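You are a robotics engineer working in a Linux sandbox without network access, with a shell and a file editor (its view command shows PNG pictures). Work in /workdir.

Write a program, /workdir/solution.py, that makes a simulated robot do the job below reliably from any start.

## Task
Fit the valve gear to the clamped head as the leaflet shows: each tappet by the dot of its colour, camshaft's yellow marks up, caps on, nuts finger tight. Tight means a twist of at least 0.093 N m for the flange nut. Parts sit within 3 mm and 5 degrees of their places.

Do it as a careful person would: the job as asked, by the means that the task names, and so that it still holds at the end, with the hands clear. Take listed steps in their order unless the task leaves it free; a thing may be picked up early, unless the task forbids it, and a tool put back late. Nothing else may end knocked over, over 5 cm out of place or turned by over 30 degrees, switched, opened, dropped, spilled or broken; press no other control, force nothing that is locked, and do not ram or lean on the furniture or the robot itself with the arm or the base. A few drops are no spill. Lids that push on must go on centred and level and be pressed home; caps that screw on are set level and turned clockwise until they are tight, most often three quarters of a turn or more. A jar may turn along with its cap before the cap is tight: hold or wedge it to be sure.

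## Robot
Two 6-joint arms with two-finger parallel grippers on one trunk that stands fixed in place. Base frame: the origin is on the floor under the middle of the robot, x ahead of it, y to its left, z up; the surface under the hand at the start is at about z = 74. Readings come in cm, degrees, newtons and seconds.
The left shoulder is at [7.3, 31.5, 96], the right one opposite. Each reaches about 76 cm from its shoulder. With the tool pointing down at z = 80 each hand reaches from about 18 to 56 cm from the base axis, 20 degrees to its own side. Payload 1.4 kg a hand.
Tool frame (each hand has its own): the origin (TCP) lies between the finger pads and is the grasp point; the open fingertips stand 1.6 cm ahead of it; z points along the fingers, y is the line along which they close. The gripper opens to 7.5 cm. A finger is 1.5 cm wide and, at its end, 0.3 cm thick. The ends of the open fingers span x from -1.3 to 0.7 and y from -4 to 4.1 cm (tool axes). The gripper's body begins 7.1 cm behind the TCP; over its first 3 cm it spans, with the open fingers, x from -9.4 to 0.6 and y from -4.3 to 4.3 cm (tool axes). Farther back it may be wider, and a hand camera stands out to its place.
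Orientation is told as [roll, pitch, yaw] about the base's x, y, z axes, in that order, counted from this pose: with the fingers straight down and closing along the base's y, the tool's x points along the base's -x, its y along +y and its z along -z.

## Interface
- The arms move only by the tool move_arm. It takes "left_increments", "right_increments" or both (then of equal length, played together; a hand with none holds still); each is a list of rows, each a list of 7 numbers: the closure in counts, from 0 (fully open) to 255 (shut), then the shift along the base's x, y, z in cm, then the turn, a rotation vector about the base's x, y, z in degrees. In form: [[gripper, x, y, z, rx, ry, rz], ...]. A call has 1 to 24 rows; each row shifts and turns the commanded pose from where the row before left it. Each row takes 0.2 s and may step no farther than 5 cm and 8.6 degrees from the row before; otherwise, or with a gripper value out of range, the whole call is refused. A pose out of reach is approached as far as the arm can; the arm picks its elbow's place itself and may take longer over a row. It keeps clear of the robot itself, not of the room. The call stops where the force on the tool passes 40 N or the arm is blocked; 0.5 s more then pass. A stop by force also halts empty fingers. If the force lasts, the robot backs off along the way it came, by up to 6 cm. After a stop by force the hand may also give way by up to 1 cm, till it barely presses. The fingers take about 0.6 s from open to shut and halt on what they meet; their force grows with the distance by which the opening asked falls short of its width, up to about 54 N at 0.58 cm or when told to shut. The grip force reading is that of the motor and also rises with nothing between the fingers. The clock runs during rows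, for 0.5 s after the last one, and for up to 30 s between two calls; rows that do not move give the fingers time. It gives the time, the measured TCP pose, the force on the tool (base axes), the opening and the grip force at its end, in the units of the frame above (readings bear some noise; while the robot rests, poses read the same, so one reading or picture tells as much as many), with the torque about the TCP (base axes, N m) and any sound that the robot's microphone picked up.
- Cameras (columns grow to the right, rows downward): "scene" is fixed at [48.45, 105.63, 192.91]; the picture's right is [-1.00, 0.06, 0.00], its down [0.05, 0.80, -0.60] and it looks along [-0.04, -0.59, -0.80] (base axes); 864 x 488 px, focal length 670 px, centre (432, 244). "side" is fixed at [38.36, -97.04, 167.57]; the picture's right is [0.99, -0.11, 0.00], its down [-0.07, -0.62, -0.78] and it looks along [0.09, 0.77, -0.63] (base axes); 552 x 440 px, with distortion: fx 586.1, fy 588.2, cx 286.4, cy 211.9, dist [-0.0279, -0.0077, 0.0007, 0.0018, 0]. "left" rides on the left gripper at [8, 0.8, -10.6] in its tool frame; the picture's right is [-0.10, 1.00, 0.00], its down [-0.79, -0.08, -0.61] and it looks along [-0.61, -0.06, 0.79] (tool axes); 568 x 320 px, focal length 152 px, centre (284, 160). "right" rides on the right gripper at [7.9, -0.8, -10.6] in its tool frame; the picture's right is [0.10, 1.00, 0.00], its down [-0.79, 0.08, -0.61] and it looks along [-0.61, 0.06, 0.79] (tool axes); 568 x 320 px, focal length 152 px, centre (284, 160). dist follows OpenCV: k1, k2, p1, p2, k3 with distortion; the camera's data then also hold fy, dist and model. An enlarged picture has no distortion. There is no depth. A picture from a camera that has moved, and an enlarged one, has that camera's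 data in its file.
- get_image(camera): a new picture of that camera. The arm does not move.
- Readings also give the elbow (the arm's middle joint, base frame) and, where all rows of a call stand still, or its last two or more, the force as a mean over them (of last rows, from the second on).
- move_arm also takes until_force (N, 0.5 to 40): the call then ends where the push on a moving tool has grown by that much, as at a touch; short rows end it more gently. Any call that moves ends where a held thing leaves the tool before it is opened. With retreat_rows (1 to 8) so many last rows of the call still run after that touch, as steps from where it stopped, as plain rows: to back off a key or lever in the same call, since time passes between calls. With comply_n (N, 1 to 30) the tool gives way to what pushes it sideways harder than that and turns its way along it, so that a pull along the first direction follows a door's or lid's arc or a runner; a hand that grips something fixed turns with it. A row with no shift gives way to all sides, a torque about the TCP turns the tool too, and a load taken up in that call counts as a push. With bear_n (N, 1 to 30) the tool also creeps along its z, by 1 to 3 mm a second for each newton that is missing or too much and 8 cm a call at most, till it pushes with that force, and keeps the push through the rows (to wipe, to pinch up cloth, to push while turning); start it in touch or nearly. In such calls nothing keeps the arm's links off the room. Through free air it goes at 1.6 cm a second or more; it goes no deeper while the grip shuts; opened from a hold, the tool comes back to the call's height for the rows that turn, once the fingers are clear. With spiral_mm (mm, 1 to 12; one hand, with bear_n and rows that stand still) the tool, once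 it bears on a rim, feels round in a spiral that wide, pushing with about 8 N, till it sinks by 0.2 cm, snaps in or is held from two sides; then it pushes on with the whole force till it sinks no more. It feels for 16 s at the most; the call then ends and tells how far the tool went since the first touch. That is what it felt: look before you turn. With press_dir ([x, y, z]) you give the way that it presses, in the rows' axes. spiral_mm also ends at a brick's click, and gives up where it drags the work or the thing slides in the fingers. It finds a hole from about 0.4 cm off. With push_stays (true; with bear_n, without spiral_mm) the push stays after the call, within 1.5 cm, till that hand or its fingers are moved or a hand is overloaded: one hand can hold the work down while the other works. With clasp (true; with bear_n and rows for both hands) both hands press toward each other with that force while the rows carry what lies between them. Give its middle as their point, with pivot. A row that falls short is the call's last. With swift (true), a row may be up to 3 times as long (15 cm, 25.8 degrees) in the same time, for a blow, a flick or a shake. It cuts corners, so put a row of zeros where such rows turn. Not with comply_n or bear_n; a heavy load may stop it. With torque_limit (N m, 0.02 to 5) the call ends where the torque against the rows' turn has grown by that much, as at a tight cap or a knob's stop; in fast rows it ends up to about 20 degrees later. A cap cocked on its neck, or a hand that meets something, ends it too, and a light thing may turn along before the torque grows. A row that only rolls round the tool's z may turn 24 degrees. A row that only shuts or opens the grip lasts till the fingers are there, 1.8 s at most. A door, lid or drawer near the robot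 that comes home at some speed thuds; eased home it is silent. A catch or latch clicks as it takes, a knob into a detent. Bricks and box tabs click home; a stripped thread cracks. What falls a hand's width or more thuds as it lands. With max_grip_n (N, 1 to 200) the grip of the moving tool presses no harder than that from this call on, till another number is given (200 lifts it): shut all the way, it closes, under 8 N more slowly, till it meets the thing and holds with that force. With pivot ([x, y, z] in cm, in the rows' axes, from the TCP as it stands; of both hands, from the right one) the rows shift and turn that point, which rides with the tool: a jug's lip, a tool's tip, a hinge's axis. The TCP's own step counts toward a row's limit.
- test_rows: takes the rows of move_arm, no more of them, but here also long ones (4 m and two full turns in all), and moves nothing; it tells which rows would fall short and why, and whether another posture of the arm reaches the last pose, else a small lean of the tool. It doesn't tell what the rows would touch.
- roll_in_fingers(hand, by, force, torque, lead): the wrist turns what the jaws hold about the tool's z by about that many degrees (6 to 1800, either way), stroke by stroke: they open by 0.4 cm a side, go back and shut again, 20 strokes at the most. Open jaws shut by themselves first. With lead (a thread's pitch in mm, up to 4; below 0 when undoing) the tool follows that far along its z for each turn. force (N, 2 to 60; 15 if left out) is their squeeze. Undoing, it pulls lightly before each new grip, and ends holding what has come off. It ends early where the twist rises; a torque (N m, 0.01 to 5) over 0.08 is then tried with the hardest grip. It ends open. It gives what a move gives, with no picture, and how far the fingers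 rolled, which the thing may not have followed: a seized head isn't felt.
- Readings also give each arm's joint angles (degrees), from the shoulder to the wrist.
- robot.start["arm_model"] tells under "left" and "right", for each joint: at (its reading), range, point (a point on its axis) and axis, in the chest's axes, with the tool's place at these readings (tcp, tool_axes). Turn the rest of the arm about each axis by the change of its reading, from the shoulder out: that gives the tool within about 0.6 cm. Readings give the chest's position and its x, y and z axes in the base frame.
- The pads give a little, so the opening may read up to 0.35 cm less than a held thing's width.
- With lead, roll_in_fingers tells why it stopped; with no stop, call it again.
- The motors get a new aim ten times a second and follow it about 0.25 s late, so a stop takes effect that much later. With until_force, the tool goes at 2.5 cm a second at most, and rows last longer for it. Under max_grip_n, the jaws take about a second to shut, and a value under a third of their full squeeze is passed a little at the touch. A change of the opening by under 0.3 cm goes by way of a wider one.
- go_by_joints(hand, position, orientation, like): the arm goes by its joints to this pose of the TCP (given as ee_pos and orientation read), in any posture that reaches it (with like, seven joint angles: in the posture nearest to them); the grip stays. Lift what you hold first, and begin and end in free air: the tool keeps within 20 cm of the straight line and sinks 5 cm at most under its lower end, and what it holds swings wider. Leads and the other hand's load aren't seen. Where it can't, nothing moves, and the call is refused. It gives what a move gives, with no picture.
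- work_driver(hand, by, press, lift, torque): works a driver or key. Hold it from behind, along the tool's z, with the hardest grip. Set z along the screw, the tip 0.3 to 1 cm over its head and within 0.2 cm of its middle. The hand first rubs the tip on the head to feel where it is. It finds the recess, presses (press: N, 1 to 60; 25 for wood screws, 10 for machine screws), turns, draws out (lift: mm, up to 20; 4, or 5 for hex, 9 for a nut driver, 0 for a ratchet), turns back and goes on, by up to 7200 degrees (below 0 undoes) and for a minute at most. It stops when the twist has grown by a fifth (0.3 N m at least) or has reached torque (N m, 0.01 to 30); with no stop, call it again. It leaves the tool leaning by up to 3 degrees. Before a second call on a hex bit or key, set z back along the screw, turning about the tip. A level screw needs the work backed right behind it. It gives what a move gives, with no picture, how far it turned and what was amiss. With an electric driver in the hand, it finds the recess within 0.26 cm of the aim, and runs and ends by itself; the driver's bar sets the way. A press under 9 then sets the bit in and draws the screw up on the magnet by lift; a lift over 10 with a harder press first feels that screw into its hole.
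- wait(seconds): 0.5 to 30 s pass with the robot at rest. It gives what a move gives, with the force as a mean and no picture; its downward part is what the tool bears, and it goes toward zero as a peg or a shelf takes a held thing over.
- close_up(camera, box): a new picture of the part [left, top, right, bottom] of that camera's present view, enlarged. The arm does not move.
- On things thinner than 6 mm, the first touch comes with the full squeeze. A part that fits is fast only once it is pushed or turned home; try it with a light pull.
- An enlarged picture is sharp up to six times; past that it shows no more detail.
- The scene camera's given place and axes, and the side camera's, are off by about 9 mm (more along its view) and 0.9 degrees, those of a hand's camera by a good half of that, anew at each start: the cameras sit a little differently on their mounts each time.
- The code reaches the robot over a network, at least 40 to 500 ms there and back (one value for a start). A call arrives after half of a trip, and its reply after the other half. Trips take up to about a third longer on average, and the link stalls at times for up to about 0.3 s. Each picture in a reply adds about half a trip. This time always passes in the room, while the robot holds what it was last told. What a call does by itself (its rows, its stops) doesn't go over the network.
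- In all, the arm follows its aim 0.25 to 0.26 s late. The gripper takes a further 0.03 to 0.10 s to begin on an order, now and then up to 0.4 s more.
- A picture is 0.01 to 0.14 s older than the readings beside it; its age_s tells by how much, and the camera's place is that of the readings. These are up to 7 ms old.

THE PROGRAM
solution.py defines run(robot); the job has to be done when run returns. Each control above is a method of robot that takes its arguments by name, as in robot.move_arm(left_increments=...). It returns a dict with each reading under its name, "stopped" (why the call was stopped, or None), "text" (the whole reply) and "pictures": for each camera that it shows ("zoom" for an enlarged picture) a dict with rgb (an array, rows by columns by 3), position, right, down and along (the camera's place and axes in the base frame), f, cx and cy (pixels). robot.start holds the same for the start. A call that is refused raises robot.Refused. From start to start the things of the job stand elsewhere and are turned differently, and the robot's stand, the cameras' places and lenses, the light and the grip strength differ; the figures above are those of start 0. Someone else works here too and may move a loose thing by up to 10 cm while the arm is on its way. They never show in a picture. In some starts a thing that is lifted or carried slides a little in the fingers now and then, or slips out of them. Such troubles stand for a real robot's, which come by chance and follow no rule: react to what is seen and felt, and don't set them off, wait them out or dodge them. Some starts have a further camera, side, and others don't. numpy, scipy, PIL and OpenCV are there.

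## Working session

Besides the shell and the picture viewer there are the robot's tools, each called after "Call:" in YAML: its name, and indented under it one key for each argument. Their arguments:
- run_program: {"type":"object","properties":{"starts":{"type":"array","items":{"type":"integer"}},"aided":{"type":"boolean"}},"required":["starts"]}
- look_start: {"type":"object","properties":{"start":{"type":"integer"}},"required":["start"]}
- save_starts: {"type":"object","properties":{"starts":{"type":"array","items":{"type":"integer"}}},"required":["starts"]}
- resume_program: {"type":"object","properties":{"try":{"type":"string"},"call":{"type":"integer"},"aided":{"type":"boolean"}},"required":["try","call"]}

Start 0 reads:
time: 0.0
left_ee_pos: [20.24, 51.97, 101.94]
left_orientation: [0.8, -0.1, 0.0]
left_force: [-0.3, 0.6, -0.4]
left_wrist_torque: [0.01, 0.0, 0.0]
left_opening: 7.49
left_grasp_force: 0.0
left_joint angles: [-49.4, 3.4, 0.0, 92.1, 83.8, 90.5, -49.4]
left_elbow: [8.31, 32.71, 122.4]
right_ee_pos: [39.5, -29.99, 88.3]
right_orientation: [-0.3, 0.7, 0.4]
right_force: [0.0, -0.5, -0.1]
right_wrist_torque: [-0.03, -0.01, 0.0]
right_opening: 7.49
right_grasp_force: 0.0
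right_joint angles: [0.2, 27.1, 0.0, 93.3, 60.3, 90.3, -0.2]
right_elbow: [20.01, -29.98, 119.49]
chest position: [-0.01, 0.01, 96.01]
chest axes: [[1.0, 0.0, 0.0], [0.0, 1.0, 0.0], [0.0, 0.0, 1.0]]
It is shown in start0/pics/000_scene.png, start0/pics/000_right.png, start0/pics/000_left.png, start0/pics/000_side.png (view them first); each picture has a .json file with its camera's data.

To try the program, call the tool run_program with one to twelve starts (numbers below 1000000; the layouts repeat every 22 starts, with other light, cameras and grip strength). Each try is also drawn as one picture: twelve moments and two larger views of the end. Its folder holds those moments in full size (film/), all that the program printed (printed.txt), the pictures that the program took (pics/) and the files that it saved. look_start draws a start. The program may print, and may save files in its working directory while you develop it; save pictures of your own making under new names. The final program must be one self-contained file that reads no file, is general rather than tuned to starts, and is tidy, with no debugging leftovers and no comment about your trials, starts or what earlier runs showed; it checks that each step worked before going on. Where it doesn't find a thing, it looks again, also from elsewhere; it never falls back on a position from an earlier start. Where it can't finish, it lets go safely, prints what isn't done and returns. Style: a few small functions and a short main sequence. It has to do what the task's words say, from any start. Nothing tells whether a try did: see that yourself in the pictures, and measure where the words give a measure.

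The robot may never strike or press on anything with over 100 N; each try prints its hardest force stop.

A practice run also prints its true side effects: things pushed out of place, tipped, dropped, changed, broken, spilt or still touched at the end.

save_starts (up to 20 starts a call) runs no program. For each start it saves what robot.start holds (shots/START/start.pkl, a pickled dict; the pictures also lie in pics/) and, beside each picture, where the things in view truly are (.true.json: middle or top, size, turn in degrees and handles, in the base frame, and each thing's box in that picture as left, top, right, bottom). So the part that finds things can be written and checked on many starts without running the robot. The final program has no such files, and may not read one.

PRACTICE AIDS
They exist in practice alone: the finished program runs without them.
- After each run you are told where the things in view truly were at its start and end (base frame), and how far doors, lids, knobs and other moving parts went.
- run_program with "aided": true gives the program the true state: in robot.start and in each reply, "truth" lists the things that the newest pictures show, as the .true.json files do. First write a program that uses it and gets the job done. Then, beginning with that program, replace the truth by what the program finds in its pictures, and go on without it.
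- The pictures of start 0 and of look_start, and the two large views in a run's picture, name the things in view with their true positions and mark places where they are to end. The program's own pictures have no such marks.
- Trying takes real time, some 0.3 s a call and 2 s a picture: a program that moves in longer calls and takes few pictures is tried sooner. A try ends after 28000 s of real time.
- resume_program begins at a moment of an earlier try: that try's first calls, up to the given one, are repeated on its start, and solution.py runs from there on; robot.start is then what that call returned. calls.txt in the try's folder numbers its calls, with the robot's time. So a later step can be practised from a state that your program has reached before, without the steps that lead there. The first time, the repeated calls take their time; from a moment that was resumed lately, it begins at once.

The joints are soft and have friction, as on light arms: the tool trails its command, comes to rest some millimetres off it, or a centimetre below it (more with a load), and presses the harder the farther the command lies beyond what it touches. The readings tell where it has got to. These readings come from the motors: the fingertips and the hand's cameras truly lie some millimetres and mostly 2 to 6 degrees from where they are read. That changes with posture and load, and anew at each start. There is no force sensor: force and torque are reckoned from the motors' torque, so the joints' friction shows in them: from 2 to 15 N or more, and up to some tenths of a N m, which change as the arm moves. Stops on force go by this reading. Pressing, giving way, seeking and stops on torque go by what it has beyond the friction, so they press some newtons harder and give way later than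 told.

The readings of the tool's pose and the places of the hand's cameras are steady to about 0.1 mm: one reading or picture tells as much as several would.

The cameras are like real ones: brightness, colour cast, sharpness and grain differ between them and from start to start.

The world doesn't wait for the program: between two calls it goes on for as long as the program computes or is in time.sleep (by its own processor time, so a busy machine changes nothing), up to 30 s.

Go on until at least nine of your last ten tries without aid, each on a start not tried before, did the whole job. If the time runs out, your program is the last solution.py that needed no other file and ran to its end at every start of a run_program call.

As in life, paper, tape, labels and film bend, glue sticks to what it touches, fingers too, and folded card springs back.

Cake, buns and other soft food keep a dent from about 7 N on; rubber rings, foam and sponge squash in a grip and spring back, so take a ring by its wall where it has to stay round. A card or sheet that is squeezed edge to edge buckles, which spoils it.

```bash
cd /workdir; ls -laR . | head -50; cat start0/pics/*.json; nproc; free -g; python3 -V
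```

```text
.:
total 16
drwxr-xr-x  4 agent agent 4096 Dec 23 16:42 .
drwxr-xr-x 22 root  root  4096 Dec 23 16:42 ..
drwxr-xr-x  2 agent agent 4096 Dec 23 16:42 pics
drwxr-xr-x  3 agent agent 4096 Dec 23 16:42 start0

./pics:
total 8
drwxr-xr-x 2 agent agent 4096 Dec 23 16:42 .
drwxr-xr-x 4 agent agent 4096 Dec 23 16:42 ..

./start0:
total 12
drwxr-xr-x 3 agent agent 4096 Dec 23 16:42 .
drwxr-xr-x 4 agent agent 4096 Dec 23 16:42 ..
drwxr-xr-x 2 agent agent 4096 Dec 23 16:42 pics

./start0/pics:
total 1472
drwxr-xr-x 2 agent agent   4096 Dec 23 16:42 .
drwxr-xr-x 3 agent agent   4096 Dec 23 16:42 ..
-rw-r--r-- 1 agent agent    196 Jan  1  1970 000_left.json
-rw-r--r-- 1 agent agent 294539 Jan  1  1970 000_left.png
-rw-r--r-- 1 agent agent    195 Jan  1  1970 000_right.json
-rw-r--r-- 1 agent agent 300960 Jan  1  1970 000_right.png
-rw-r--r-- 1 agent agent    196 Jan  1  1970 000_scene.json
-rw-r--r-- 1 agent agent 551776 Jan  1  1970 000_scene.png
-rw-r--r-- 1 agent agent    274 Jan  1  1970 000_side.json
-rw-r--r-- 1 agent agent 328919 Jan  1  1970 000_side.png
{"position": [12.24, 52.61, 112.56], "right": [0.0969, 0.9952, 0.0153], "down": [0.785, -0.0859, 0.6135], "along": [0.6119, -0.0475, -0.7896], "f": 151.8, "cx": 284.0, "cy": 160.0, "age_s": 0.043}{"position": [31.74, -30.83, 99.09], "right": [-0.104, 0.9946, -0.0032], "down": [0.7931, 0.0848, 0.603], "along": [0.6001, 0.0602, -0.7977], "f": 151.8, "cx": 284.0, "cy": 160.0, "age_s": 0.055}{"position": [48.45, 105.63, 192.91], "right": [-0.9979, 0.0649, 0.0], "down": [0.0521, 0.8013, -0.5959], "along": [-0.0387, -0.5947, -0.803], "f": 670.4, "cx": 432.0, "cy": 244.0, "age_s": 0.037}{"position": [38.36, -97.04, 167.57], "right": [0.9934, -0.1147, 0.0], "down": [-0.0718, -0.6216, -0.78], "along": [0.0895, 0.7749, -0.6258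], "f": 586.1, "cx": 286.4, "cy": 211.9, "fy": 588.2, "dist": [-0.0279, -0.0077, 0.0007, 0.0018, 0], "model": "radial", "age_s": 0.053}2
               total        used        free      shared  buff/cache   available
Mem:               3           0           3           0           0           3
Swap:              0           0           0
Python 3.13.15
```

View /workdir/start0/pics/000_scene.png

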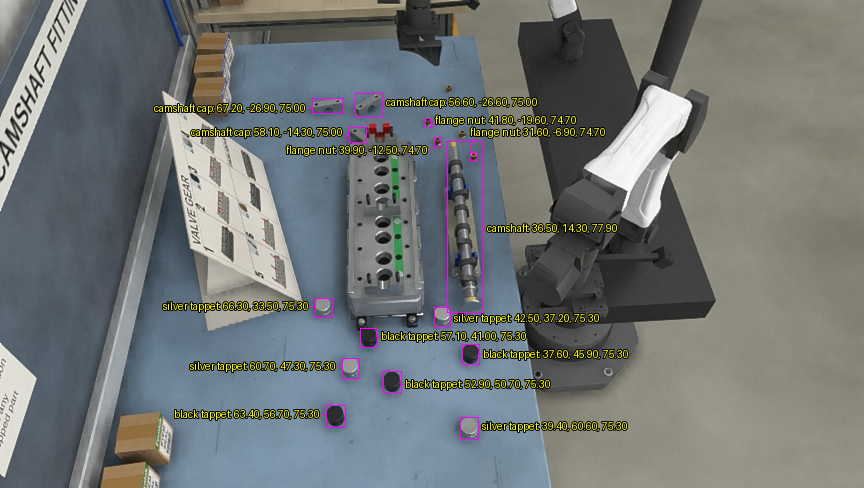

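View /workdir/start0/pics/000_right.png

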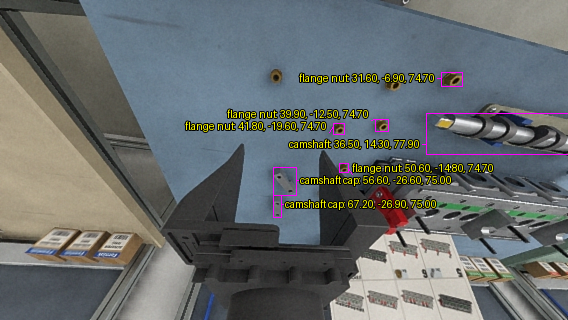

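View /workdir/start0/pics/000_left.png

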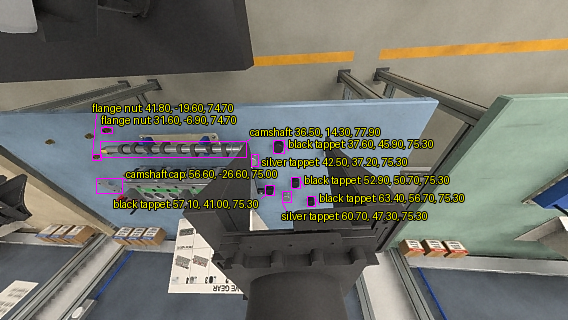

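View /workdir/start0/pics/000_side.png

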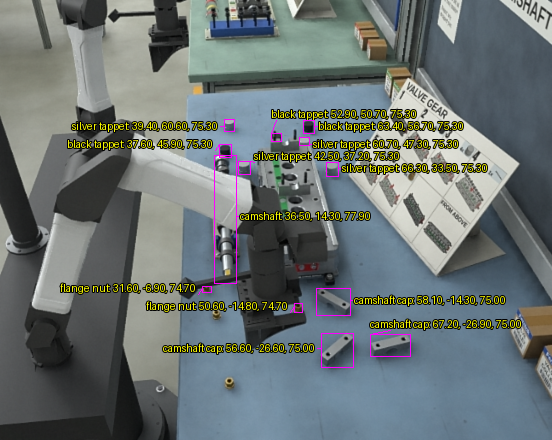

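Call:
save_starts:
  starts: [0,1,2,3,4,5,6,7,8,9,10,11,12,13,14,15,16,17,18,19]

```text
shots/0: start.pkl, pics/000_scene.true.json, pics/000_right.true.json, pics/000_left.true.json, pics/000_side.true.json
shots/1: start.pkl, pics/000_scene.true.json, pics/000_right.true.json, pics/000_left.true.json, pics/000_side.true.json
shots/2: start.pkl, pics/000_scene.true.json, pics/000_right.true.json, pics/000_left.true.json, pics/000_side.true.json
shots/3: start.pkl, pics/000_scene.true.json, pics/000_right.true.json, pics/000_left.true.json, pics/000_side.true.json
shots/4: start.pkl, pics/000_scene.true.json, pics/000_right.true.json, pics/000_left.true.json, pics/000_side.true.json
shots/5: start.pkl, pics/000_scene.true.json, pics/000_right.true.json, pics/000_left.true.json, pics/000_side.true.json
shots/6: start.pkl, pics/000_scene.true.json, pics/000_right.true.json, pics/000_left.true.json, pics/000_side.true.json
shots/7: start.pkl, pics/000_scene.true.json, pics/000_right.true.json, pics/000_left.true.json, pics/000_side.true.json
shots/8: start.pkl, pics/000_scene.true.json, pics/000_right.true.json, pics/000_left.true.json, pics/000_side.true.json
shots/9: start.pkl, pics/000_scene.true.json, pics/000_right.true.json, pics/000_left.true.json, pics/000_side.true.json
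shots/10: start.pkl, pics/000_scene.true.json, pics/000_right.true.json, pics/000_left.true.json, pics/000_side.true.json
shots/11: start.pkl, pics/000_scene.true.json, pics/000_right.true.json, pics/000_left.true.json, pics/000_side.true.json
shots/12: start.pkl, pics/000_scene.true.json, pics/000_right.true.json, pics/000_left.true.json, pics/000_side.true.json
shots/13: start.pkl, pics/000_scene.true.json, pics/000_right.true.json, pics/000_left.true.json, pics/000_side.true.json
shots/14: start.pkl, pics/000_scene.true.json, pics/000_right.true.json, pics/000_left.true.json, pics/000_side.true.json
shots/15: start.pkl, pics/000_scene.true.json, pics/000_right.true.json, pics/000_left.true.json, pics/000_side.true.json
shots/16: start.pkl, pics/000_scene.true.json, pics/000_right.true.json, pics/000_left.true.json, pics/000_side.true.json
shots/17: start.pkl, pics/000_scene.true.json, pics/000_right.true.json, pics/000_left.true.json, pics/000_side.true.json
shots/18: start.pkl, pics/000_scene.true.json, pics/000_right.true.json, pics/000_left.true.json, pics/000_side.true.json
shots/19: start.pkl, pics/000_scene.true.json, pics/000_right.true.json, pics/000_left.true.json, pics/000_side.true.json
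```

Call:
save_starts:
  starts: [20,21,22,23,24,25,26,27,28,29,30,31,32,33,34,35,36,37,38,39]

```text
shots/20: start.pkl, pics/000_scene.true.json, pics/000_right.true.json, pics/000_left.true.json, pics/000_side.true.json
shots/21: start.pkl, pics/000_scene.true.json, pics/000_right.true.json, pics/000_left.true.json, pics/000_side.true.json
shots/22: start.pkl, pics/000_scene.true.json, pics/000_right.true.json, pics/000_left.true.json, pics/000_side.true.json
shots/23: start.pkl, pics/000_scene.true.json, pics/000_right.true.json, pics/000_left.true.json, pics/000_side.true.json
shots/24: start.pkl, pics/000_scene.true.json, pics/000_right.true.json, pics/000_left.true.json, pics/000_side.true.json
shots/25: start.pkl, pics/000_scene.true.json, pics/000_right.true.json, pics/000_left.true.json, pics/000_side.true.json
shots/26: start.pkl, pics/000_scene.true.json, pics/000_right.true.json, pics/000_left.true.json, pics/000_side.true.json
shots/27: start.pkl, pics/000_scene.true.json, pics/000_right.true.json, pics/000_left.true.json, pics/000_side.true.json
shots/28: start.pkl, pics/000_scene.true.json, pics/000_right.true.json, pics/000_left.true.json, pics/000_side.true.json
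shots/29: start.pkl, pics/000_scene.true.json, pics/000_right.true.json, pics/000_left.true.json, pics/000_side.true.json
shots/30: start.pkl, pics/000_scene.true.json, pics/000_right.true.json, pics/000_left.true.json, pics/000_side.true.json
shots/31: start.pkl, pics/000_scene.true.json, pics/000_right.true.json, pics/000_left.true.json, pics/000_side.true.json
shots/32: start.pkl, pics/000_scene.true.json, pics/000_right.true.json, pics/000_left.true.json, pics/000_side.true.json
shots/33: start.pkl, pics/000_scene.true.json, pics/000_right.true.json, pics/000_left.true.json, pics/000_side.true.json
shots/34: start.pkl, pics/000_scene.true.json, pics/000_right.true.json, pics/000_left.true.json, pics/000_side.true.json
shots/35: start.pkl, pics/000_scene.true.json, pics/000_right.true.json, pics/000_left.true.json, pics/000_side.true.json
shots/36: start.pkl, pics/000_scene.true.json, pics/000_right.true.json, pics/000_left.true.json, pics/000_side.true.json
shots/37: start.pkl, pics/000_scene.true.json, pics/000_right.true.json, pics/000_left.true.json, pics/000_side.true.json
shots/38: start.pkl, pics/000_scene.true.json, pics/000_right.true.json, pics/000_left.true.json, pics/000_side.true.json
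shots/39: start.pkl, pics/000_scene.true.json, pics/000_right.true.json, pics/000_left.true.json, pics/000_side.true.json
```

```bash
cd /workdir; ls shots/0/pics; cat shots/0/pics/000_scene.true.json; echo; python3 -c "
import pickle
d=pickle.load(open('shots/0/start.pkl','rb'))
for k,v in d.items():
    if k!='pictures': print(k,v)
for k,v in d['pictures'].items(): print(k,{a:(b if a!='rgb' else b.shape) for a,b in v.items()})
"; pip list 2>/dev/null
```

```text
000_left.json
000_left.png
000_left.true.json
000_right.json
000_right.png
000_right.true.json
000_scene.json
000_scene.png
000_scene.true.json
000_side.json
000_side.png
000_side.true.json
{"time_s": 0.0, "things": [{"name": "camshaft", "centre": [36.5, 14.3, 77.9], "size": [45.2, 4.2, 4.2], "yaw": -90.0, "tilt": 0, "foot_top_z": [75.8, 80.0], "box": [447, 141, 483, 312]}, {"name": "silver tappet", "centre": [42.5, 37.2, 75.3], "size": [3.1, 3.1, 2.6], "yaw": -37.0, "tilt": 0, "foot_top_z": [74.0, 76.6], "box": [434, 307, 450, 326]}, {"name": "black tappet", "centre": [37.6, 45.9, 75.3], "size": [3.1, 3.1, 2.6], "yaw": 142.0, "tilt": 0, "foot_top_z": [74.0, 76.6], "box": [462, 344, 479, 364]}, {"name": "black tappet", "centre": [57.1, 41.0, 75.3], "size": [3.1, 3.1, 2.6], "yaw": -111.0, "tilt": 0, "foot_top_z": [74.0, 76.6], "box": [360, 328, 377, 347]}, {"name": "silver tappet", "centre": [39.4, 60.6, 75.3], "size": [3.1, 3.1, 2.6], "yaw": 156.0, "tilt": 0, "foot_top_z": [74.0, 76.6], "box": [460, 417, 478, 439]}, {"name": "silver tappet", "centre": [60.7, 47.3, 75.3], "size": [3.1, 3.1, 2.6], "yaw": -120.0, "tilt": 0, "foot_top_z": [74.0, 76.6], "box": [342, 358, 359, 378]}, {"name": "black tappet", "centre": [52.9, 50.7, 75.3], "size": [3.1, 3.1, 2.6], "yaw": -57.0, "tilt": 0, "foot_top_z": [74.0, 76.6],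 "box": [383, 371, 401, 392]}, {"name": "black tappet", "centre": [63.4, 56.7, 75.3], "size": [3.1, 3.1, 2.6], "yaw": -175.0, "tilt": 0, "foot_top_z": [74.0, 76.6], "box": [326, 405, 345, 427]}, {"name": "silver tappet", "centre": [66.3, 33.5, 75.3], "size": [3.1, 3.1, 2.6], "yaw": 94.0, "tilt": 0, "foot_top_z": [74.0, 76.6], "box": [315, 298, 332, 317]}, {"name": "camshaft cap", "centre": [58.1, -14.3, 75.0], "size": [1.8, 7.6, 2.0], "yaw": -135.0, "tilt": 0, "foot_top_z": [74.0, 76.0], "box": [349, 127, 366, 142]}, {"name": "camshaft cap", "centre": [56.6, -26.6, 75.0], "size": [1.8, 7.6, 2.0], "yaw": -51.0, "tilt": 0, "foot_top_z": [74.0, 76.0], "box": [355, 93, 382, 116]}, {"name": "camshaft cap", "centre": [67.2, -26.9, 75.0], "size": [1.8, 7.6, 2.0], "yaw": 100.0, "tilt": 0, "foot_top_z": [74.0, 76.0], "box": [312, 98, 343, 113]}, {"name": "flange nut", "centre": [31.6, -6.9, 74.7], "size": [1.7, 1.7, 1.4], "yaw": -83.0, "tilt": 0, "foot_top_z": [74.0, 75.3], "box": [470, 152, 477, 161]}, {"name": "flange nut", "centre": [50.6, -14.8, 74.7], "size": [1.7, 1.7, 1.4], "yaw": -23.0, "tilt": 0, "foot_top_z": [74.0, 75.3]}, {"name": "flange nut", "centre": [39.9, -12.5, 74.7], "size": [1.7, 1.7, 1.4], "yaw": 158.0, "tilt": 0, "foot_top_z": [74.0, 75.3], "box": [434, 137, 441, 146]}, {"name": "flange nut", "centre": [41.8, -19.6, 74.7], "size": [1.7, 1.7, 1.4], "yaw": 83.0, "tilt": 0, "foot_top_z": [74.0, 75.3], "box": [425, 118, 431, 126]}]}
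stopped None
text time: 0.0
left_ee_pos: [20.24, 51.97, 101.94]
left_orientation: [0.8, -0.1, 0.0]
left_force: [-0.3, 0.6, -0.4]
left_wrist_torque: [0.01, 0.0, 0.0]
left_opening: 7.49
left_grasp_force: 0.0
left_joint angles: [-49.4, 3.4, 0.0, 92.1, 83.8, 90.5, -49.4]
left_elbow: [8.31, 32.71, 122.4]
right_ee_pos: [39.5, -29.99, 88.3]
right_orientation: [-0.3, 0.7, 0.4]
right_force: [0.0, -0.5, -0.1]
right_wrist_torque: [-0.03, -0.01, 0.0]
right_opening: 7.49
right_grasp_force: 0.0
right_joint angles: [0.2, 27.1, 0.0, 93.3, 60.3, 90.3, -0.2]
right_elbow: [20.01, -29.98, 119.49]
chest position: [-0.01, 0.01, 96.01]
chest axes: [[1.0, 0.0, 0.0], [0.0, 1.0, 0.0], [0.0, 0.0, 1.0]]
time 0.0
left_ee_pos [20.24, 51.97, 101.94]
left_orientation [0.8, -0.1, 0.0]
left_force [-0.3, 0.6, -0.4]
left_wrist_torque [0.01, 0.0, 0.0]
left_opening 7.49
left_grasp_force 0.0
left_joint angles [-49.4, 3.4, 0.0, 92.1, 83.8, 90.5, -49.4]
left_elbow [8.31, 32.71, 122.4]
right_ee_pos [39.5, -29.99, 88.3]
right_orientation [-0.3, 0.7, 0.4]
right_force [0.0, -0.5, -0.1]
right_wrist_torque [-0.03, -0.01, 0.0]
right_opening 7.49
right_grasp_force 0.0
right_joint angles [0.2, 27.1, 0.0, 93.3, 60.3, 90.3, -0.2]
right_elbow [20.01, -29.98, 119.49]
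chest position [-0.01, 0.01, 96.01]
chest axes [[1.0, 0.0, 0.0], [0.0, 1.0, 0.0], [0.0, 0.0, 1.0]]
arm_model {'left': {'at': [-49.41, 3.38, 0.0, 92.12, 83.8, 90.47, -49.42], 'range': [[-148.0, 173.0], [-88.0, 118.0], [0.0, 0.0], [2.0, 175.0], [-88.0, 88.0], [2.0, 178.0], [-118.0, 118.0]], 'point': [[6.0, 30.0, -4.09], [7.3, 31.52, 0.0], [7.3, 31.52, 0.0], [8.32, 32.7, 26.35], [24.56, 51.66, 29.98], [27.19, 54.73, 22.62], [24.62, 51.78, 19.05]], 'axis': [[0.0, 0.0, -1.0], [-0.7594, 0.6507, 0.0], [0.0, 0.0, 0.0], [-0.7594, 0.6507, 0.0], [-0.7594, 0.6507, 0.0], [0.6506, 0.7593, 0.0121], [-0.0016, -0.0145, 0.9999]], 'slides': [False, False, False, False, False, False, False], 'tcp': [20.24, 51.97, 5.94], 'tool_axes': [[-1.0, 0.0002, -0.0016], [0.0001, 0.9999, 0.0145], [0.0016, 0.0145, -0.9999]]}, 'right': {'at': [0.19, 27.14, 0.0, 93.27, 60.33, 90.28, -0.16], 'range': [[-148.0, 173.0], [-88.0, 118.0], [0.0, 0.0], [2.0, 175.0], [-88.0, 88.0], [2.0, 178.0], [-118.0, 118.0]], 'point': [[6.0, -30.0, -4.09], [8.0, -29.99, 0.0], [8.0, -29.99, 0.0], [20.04, -29.95, 23.49], [44.21, -29.87, 16.27], [48.06, -29.86, 8.82], [44.07, -29.89, 5.34]], 'axis': [[0.0, 0.0, 1.0], [-0.0032, 1.0, 0.0], [0.0, 0.0, 0.0], [-0.0032, 1.0, 0.0], [-0.0032, 1.0, 0.0], [-0.9999, -0.0032, 0.0129], [-0.0129, -0.0049, -0.9999]], 'slides': [False, False, False, False, False, False, False], 'tcp': [39.5, -29.99, -7.7], 'tool_axes': [[-0.9999, -0.0061, 0.0129], [-0.0062, 1.0, -0.0048], [-0.0129, -0.0049, -0.9999]]}}
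scene {'position': array([ 48.45, 105.63, 192.91]), 'right': array([-0.9979,  0.0649,  0.    ]), 'down': array([ 0.0521,  0.8013, -0.5959]), 'along': array([-0.0387, -0.5947, -0.803 ]), 'f': 670.4, 'cx': 432.0, 'cy': 244.0, 'age_s': 0.037, 'rgb': (488, 864, 3)}
right {'position': array([ 31.74, -30.83,  99.09]), 'right': array([-0.104 ,  0.9946, -0.0032]), 'down': array([0.7931, 0.0848, 0.603 ]), 'along': array([ 0.6001,  0.0602, -0.7977]), 'f': 151.8, 'cx': 284.0, 'cy': 160.0, 'age_s': 0.055, 'rgb': (320, 568, 3)}
left {'position': array([ 12.24,  52.61, 112.56]), 'right': array([0.0969, 0.9952, 0.0153]), 'down': array([ 0.785 , -0.0859,  0.6135]), 'along': array([ 0.6119, -0.0475, -0.7896]), 'f': 151.8, 'cx': 284.0, 'cy': 160.0, 'age_s': 0.043, 'rgb': (320, 568, 3)}
side {'position': array([ 38.36, -97.04, 167.57]), 'right': array([ 0.9934, -0.1147,  0.    ]), 'down': array([-0.0718, -0.6216, -0.78  ]), 'along': array([ 0.0895,  0.7749, -0.6258]), 'f': 586.1, 'cx': 286.4, 'cy': 211.9, 'fy': 588.2, 'dist': array([-0.0279, -0.0077,  0.0007,  0.0018,  0.    ]), 'model': 'radial', 'age_s': 0.053, 'rgb': (440, 552, 3)}
```

View /workdir/shots/0/pics/000_scene.png

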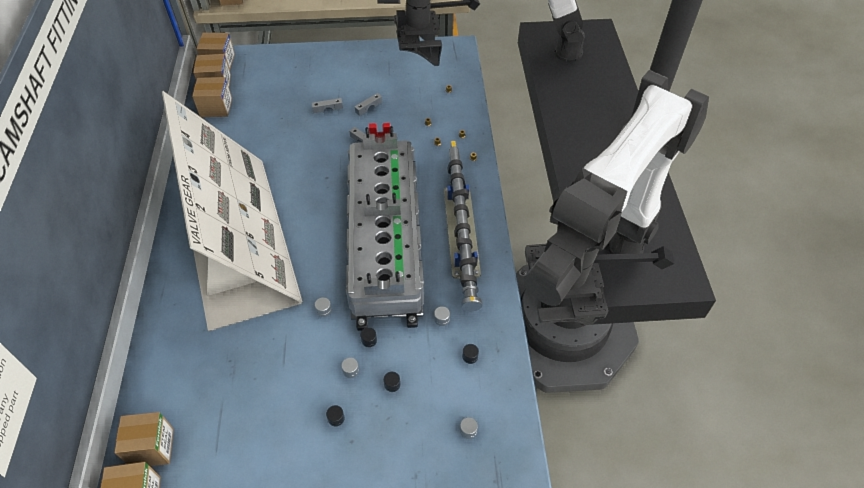

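```bash
cd /workdir; mkdir -p tmp; cat > mont.py <<'E'
import sys
from PIL import Image, ImageDraw
def mont(files,out,cols=3,scale=1.0,labels=None):
    ims=[Image.open(f).convert('RGB') if isinstance(f,str) else Image.fromarray(f) for f in files]
    ims=[i.resize((int(i.width*scale),int(i.height*scale)),Image.LANCZOS) for i in ims]
    w=max(i.width for i in ims);h=max(i.height for i in ims)
    rows=(len(ims)+cols-1)//cols
    M=Image.new('RGB',(w*cols,h*rows))
    for k,i in enumerate(ims):
        M.paste(i,((k%cols)*w,(k//cols)*h))
        ImageDraw.Draw(M).text(((k%cols)*w+3,(k//cols)*h+3),str(labels[k]) if labels else (files[k][-30:] if isinstance(files[k],str) else str(k)),fill=(255,255,0))
    M.save(out)
if __name__=='__main__':
    mont(sys.argv[4:],sys.argv[1],int(sys.argv[2]),float(sys.argv[3]))
E
python3 mont.py tmp/m1.png 3 0.75 $(for i in 1 2 3 4 5 6 7 8 9 10 11 12; do echo shots/$i/pics/000_scene.png; done)
python3 mont.py tmp/m2.png 3 0.75 $(for i in 13 14 15 16 17 18 19 20 21 22 23 24; do echo shots/$i/pics/000_scene.png; done)
python3 -c "
import pickle
for i in range(40):
    d=pickle.load(open(f'shots/{i}/start.pkl','rb'))
    s=d['pictures']['scene']
    print(i,d['left_ee_pos'],d['right_ee_pos'],d['chest position'],s['position'],s['along'],s['f'],s['rgb'].shape,list(d['pictures']),d['pictures']['left']['f'],d['pictures']['left']['rgb'].shape, 'dist' in s, 'dist' in d['pictures']['left'])
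"
```

```text
0 [20.24, 51.97, 101.94] [39.5, -29.99, 88.3] [-0.01, 0.01, 96.01] [ 48.45 105.63 192.91] [-0.0387 -0.5947 -0.803 ] 670.4 (488, 864, 3) ['scene', 'right', 'left', 'side'] 151.8 (320, 568, 3) False False
1 [27.28, 44.85, 101.8] [25.48, -9.95, 101.88] [0.02, 0.01, 95.98] [ 78.88 -49.55 167.77] [-0.3647  0.4142 -0.8339] 480.8 (488, 864, 3) ['scene', 'right', 'left', 'side'] 151.8 (320, 568, 3) False False
2 [30.03, 14.38, 101.92] [30.08, -14.99, 102.12] [-0.01, -0.0, 96.0] [-49.42 -90.91 228.7 ] [ 0.445   0.4701 -0.7622] 670.4 (488, 864, 3) ['scene', 'right', 'left', 'side'] 151.8 (320, 568, 3) False False
3 [30.97, 29.81, 101.84] [31.26, -44.34, 101.85] [0.01, 0.02, 96.01] [ 84.31  20.69 172.27] [-0.4706 -0.3568 -0.807 ] 653.0 (488, 864, 3) ['scene', 'right', 'left', 'side'] 151.8 (320, 568, 3) False False
4 [28.66, 17.25, 101.91] [28.62, -42.38, 101.63] [-0.0, 0.02, 96.02] [ 88.55 -70.07 195.74] [-0.3047  0.5028 -0.8089] 597.2 (488, 864, 3) ['scene', 'right', 'left', 'side'] 151.8 (320, 568, 3) False False
5 [32.33, 22.6, 101.92] [26.52, -5.68, 101.86] [-0.01, -0.0, 96.0] [ 84.48 -35.67 174.81] [-0.3926  0.2943 -0.8713] 482.5 (488, 864, 3) ['scene', 'right', 'left', 'side'] 151.8 (320, 568, 3) False False
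6 [24.47, 48.51, 101.74] [25.83, -9.02, 101.83] [-0.01, -0.0, 96.0] [ 33.4  -62.42 167.19] [ 0.1009  0.5806 -0.8079] 476.7 (488, 864, 3) ['scene', 'right', 'left', 'side'] 151.8 (320, 568, 3) False False
7 [27.55, 18.8, 101.91] [27.91, -43.63, 101.65] [0.01, 0.01, 96.01] [ 73.56 -77.2  144.5 ] [-0.2809  0.7065 -0.6496] 466.3 (488, 864, 3) ['scene', 'right', 'left', 'side'] 151.8 (320, 568, 3) False False
8 [29.04, 15.94, 101.91] [26.3, -7.58, 101.89] [-0.01, 0.0, 96.01] [-43.17  91.09 221.14] [ 0.4137 -0.4864 -0.7696] 670.4 (488, 864, 3) ['scene', 'right', 'left', 'side'] 151.8 (320, 568, 3) False False
9 [26.08, 46.03, 101.73] [25.01, -10.8, 101.85] [-0.01, -0.0, 96.0] [ 60.32  -1.64 193.57] [-0.2461  0.0194 -0.969 ] 604.3 (488, 864, 3) ['scene', 'right', 'left', 'side'] 151.8 (320, 568, 3) False False
10 [29.0, 16.57, 101.85] [26.32, -46.1, 101.72] [-0.0, 0.01, 96.02] [ 25.12   8.12 192.75] [ 0.1745 -0.091  -0.9804] 523.5 (488, 864, 3) ['scene', 'right', 'left', 'side'] 151.8 (320, 568, 3) False False
11 [30.7, 29.99, 101.97] [31.74, -30.21, 101.92] [-0.01, -0.02, 96.02] [  3.04 -24.13 185.63] [ 0.3382  0.1276 -0.9324] 670.4 (488, 864, 3) ['scene', 'right', 'left', 'side'] 151.8 (320, 568, 3) False False
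12 [25.3, 10.32, 101.96] [30.09, -15.0, 102.12] [-0.01, -0.01, 95.99] [ 51.09 -78.25 144.43] [-0.1101  0.7404 -0.6631] 505.8 (488, 864, 3) ['scene', 'right', 'left', 'side'] 151.8 (320, 568, 3) False False
13 [27.58, 18.75, 101.9] [39.81, -30.06, 88.12] [0.01, 0.01, 95.99] [-12.62 -74.65 183.56] [ 0.3929  0.585  -0.7095] 670.4 (488, 864, 3) ['scene', 'right', 'left', 'side'] 151.8 (320, 568, 3) False False
14 [28.57, 17.5, 101.9] [26.61, -6.05, 101.83] [-0.01, -0.0, 95.99] [ 75.45 -75.74 143.52] [-0.3243  0.6877 -0.6496] 480.1 (488, 864, 3) ['scene', 'right', 'left', 'side'] 151.8 (320, 568, 3) False False
15 [29.32, 15.95, 101.94] [27.82, -44.2, 101.79] [0.01, 0.01, 96.01] [ 46.86 -57.03 170.56] [-0.0142  0.513  -0.8582] 504.8 (488, 864, 3) ['scene', 'right', 'left', 'side'] 151.8 (320, 568, 3) False False
16 [27.71, 18.73, 101.92] [27.65, -44.39, 101.57] [0.0, 0.01, 96.01] [ 85.31  41.19 173.87] [-0.3928 -0.32   -0.8621] 489.0 (488, 864, 3) ['scene', 'right', 'left', 'side'] 151.8 (320, 568, 3) False False
17 [32.86, 28.01, 101.88] [39.73, -29.99, 87.85] [-0.0, 0.01, 96.0] [ 62.39  87.54 149.38] [-0.3352 -0.629  -0.7014] 508.8 (488, 864, 3) ['scene', 'right', 'left', 'side'] 151.8 (320, 568, 3) False False
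18 [30.53, 30.04, 101.9] [29.13, -30.28, 101.91] [0.0, 0.01, 96.0] [ -6.15 -77.41 159.97] [ 0.433   0.5387 -0.7227] 617.4 (488, 864, 3) ['scene', 'right', 'left', 'side'] 151.8 (320, 568, 3) False False
19 [27.63, 28.04, 101.92] [26.91, -4.79, 101.76] [-0.01, 0.0, 96.0] [ 87.75 -58.02 190.17] [-0.3289  0.5124 -0.7933] 670.4 (488, 864, 3) ['scene', 'right', 'left', 'side'] 151.8 (320, 568, 3) False False
20 [31.05, 24.42, 101.93] [26.54, -6.64, 101.85] [-0.01, 0.02, 95.99] [ 67.79 -73.28 145.71] [-0.2866  0.6841 -0.6708] 488.9 (488, 864, 3) ['scene', 'right', 'left', 'side'] 151.8 (320, 568, 3) False False
21 [29.68, 25.93, 101.88] [39.69, -29.78, 88.28] [0.01, 0.01, 96.0] [ 35.1  -69.67 191.71] [ 0.0716  0.6029 -0.7946] 636.3 (488, 864, 3) ['scene', 'right', 'left', 'side'] 151.8 (320, 568, 3) False False
22 [20.21, 51.96, 101.97] [39.35, -30.11, 88.27] [0.01, -0.0, 96.0] [ 39.18 -93.11 173.38] [ 0.0825  0.744  -0.6631] 637.5 (488, 864, 3) ['scene', 'right', 'left', 'side'] 151.8 (320, 568, 3) False False
23 [25.7, 8.54, 101.95] [29.37, -15.68, 101.89] [-0.01, 0.01, 96.01] [ 80.08 -42.35 171.4 ] [-0.3732  0.3526 -0.8581] 500.4 (488, 864, 3) ['scene', 'right', 'left', 'side'] 151.8 (320, 568, 3) False False
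24 [25.07, 11.11, 101.94] [30.08, -14.64, 101.85] [0.01, 0.01, 95.98] [ 64.4   64.99 161.85] [-0.3411 -0.5052 -0.7927] 560.4 (488, 864, 3) ['scene', 'right', 'left', 'side'] 151.8 (320, 568, 3) False False
25 [30.97, 29.91, 101.83] [29.98, -35.99, 101.89] [-0.01, -0.01, 96.01] [ 84.07  31.56 165.22] [-0.4905 -0.445  -0.7492] 666.9 (488, 864, 3) ['scene', 'right', 'left', 'side'] 151.8 (320, 568, 3) False False
26 [28.39, 17.69, 101.88] [28.63, -42.33, 101.51] [0.02, -0.0, 95.99] [ -6.07  45.97 172.61] [ 0.4485 -0.3453 -0.8244] 631.8 (488, 864, 3) ['scene', 'right', 'left', 'side'] 151.8 (320, 568, 3) False False
27 [31.19, 24.15, 101.95] [26.35, -6.72, 101.96] [-0.01, -0.0, 96.01] [ 54.71 -79.42 153.62] [-0.1362  0.6831 -0.7176] 490.7 (488, 864, 3) ['scene', 'right', 'left', 'side'] 151.8 (320, 568, 3) False False
28 [30.21, 14.08, 101.94] [25.25, -10.31, 101.84] [0.01, -0.0, 96.01] [ 24.34 -67.08 161.  ] [ 0.2053  0.6304 -0.7487] 501.5 (488, 864, 3) ['scene', 'right', 'left', 'side'] 151.8 (320, 568, 3) False False
29 [30.21, 14.37, 101.9] [27.87, -43.63, 101.66] [0.0, 0.01, 95.98] [ 92.61 -59.27 153.46] [-0.4853  0.5088 -0.7111] 484.7 (488, 864, 3) ['scene', 'right', 'left', 'side'] 151.8 (320, 568, 3) False False
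30 [25.26, 47.01, 101.83] [30.24, -14.17, 101.87] [-0.01, 0.0, 95.99] [-18.62 -70.34 193.66] [ 0.4244  0.4776 -0.7693] 670.4 (488, 864, 3) ['scene', 'right', 'left', 'side'] 151.8 (320, 568, 3) False False
31 [25.05, 11.12, 101.95] [25.23, -10.23, 101.85] [-0.0, -0.0, 95.99] [ 70.83   7.77 189.56] [-0.3246 -0.1117 -0.9392] 627.6 (488, 864, 3) ['scene', 'right', 'left', 'side'] 151.8 (320, 568, 3) False False
32 [29.14, 16.4, 101.87] [26.57, -46.45, 101.98] [-0.01, 0.01, 95.99] [ 62.46 -89.27 145.42] [-0.1233  0.7565 -0.6422] 468.9 (488, 864, 3) ['scene', 'right', 'left', 'side'] 151.8 (320, 568, 3) False False
33 [30.7, 30.01, 101.96] [18.57, -52.9, 101.99] [-0.04, -0.01, 96.0] [-45.19 -93.52 224.78] [ 0.471   0.4214 -0.775 ] 670.4 (488, 864, 3) ['scene', 'right', 'left', 'side'] 151.8 (320, 568, 3) False False
34 [25.2, 10.36, 101.94] [26.77, -45.47, 101.64] [0.02, 0.0, 96.0] [ 79.   -85.9  182.33] [-0.2405  0.6252 -0.7425] 641.7 (488, 864, 3) ['scene', 'right', 'left', 'side'] 151.8 (320, 568, 3) False False
35 [22.19, 50.83, 101.91] [39.82, -29.81, 88.13] [0.0, -0.0, 96.0] [ 11.    16.65 189.94] [ 0.2657 -0.0538 -0.9626] 620.5 (488, 864, 3) ['scene', 'right', 'left', 'side'] 151.8 (320, 568, 3) False False
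36 [29.84, 15.19, 101.89] [27.68, -43.83, 101.55] [-0.0, -0.02, 96.0] [-17.5   88.11 233.54] [ 0.2896 -0.4734 -0.8319] 670.4 (488, 864, 3) ['scene', 'right', 'left', 'side'] 151.8 (320, 568, 3) False False
37 [29.33, 16.07, 101.95] [27.85, -44.24, 101.88] [0.01, 0.01, 95.98] [ 53.37 -71.37 155.26] [-0.0697  0.6642 -0.7443] 520.9 (488, 864, 3) ['scene', 'right', 'left', 'side'] 151.8 (320, 568, 3) False False
38 [28.81, 16.63, 101.92] [27.58, -44.33, 101.54] [0.01, -0.01, 95.99] [ 57.86 -69.57 160.38] [-0.1726  0.6091 -0.7741] 466.3 (488, 864, 3) ['scene', 'right', 'left', 'side'] 151.8 (320, 568, 3) False False
39 [19.44, 52.43, 101.91] [39.74, -30.05, 87.95] [0.02, -0.01, 95.97] [ 1.8400e+00 -1.4000e-01  1.8844e+02] [ 0.3793  0.1156 -0.918 ] 670.4 (488, 864, 3) ['scene', 'right', 'left', 'side'] 151.8 (320, 568, 3) False False
```

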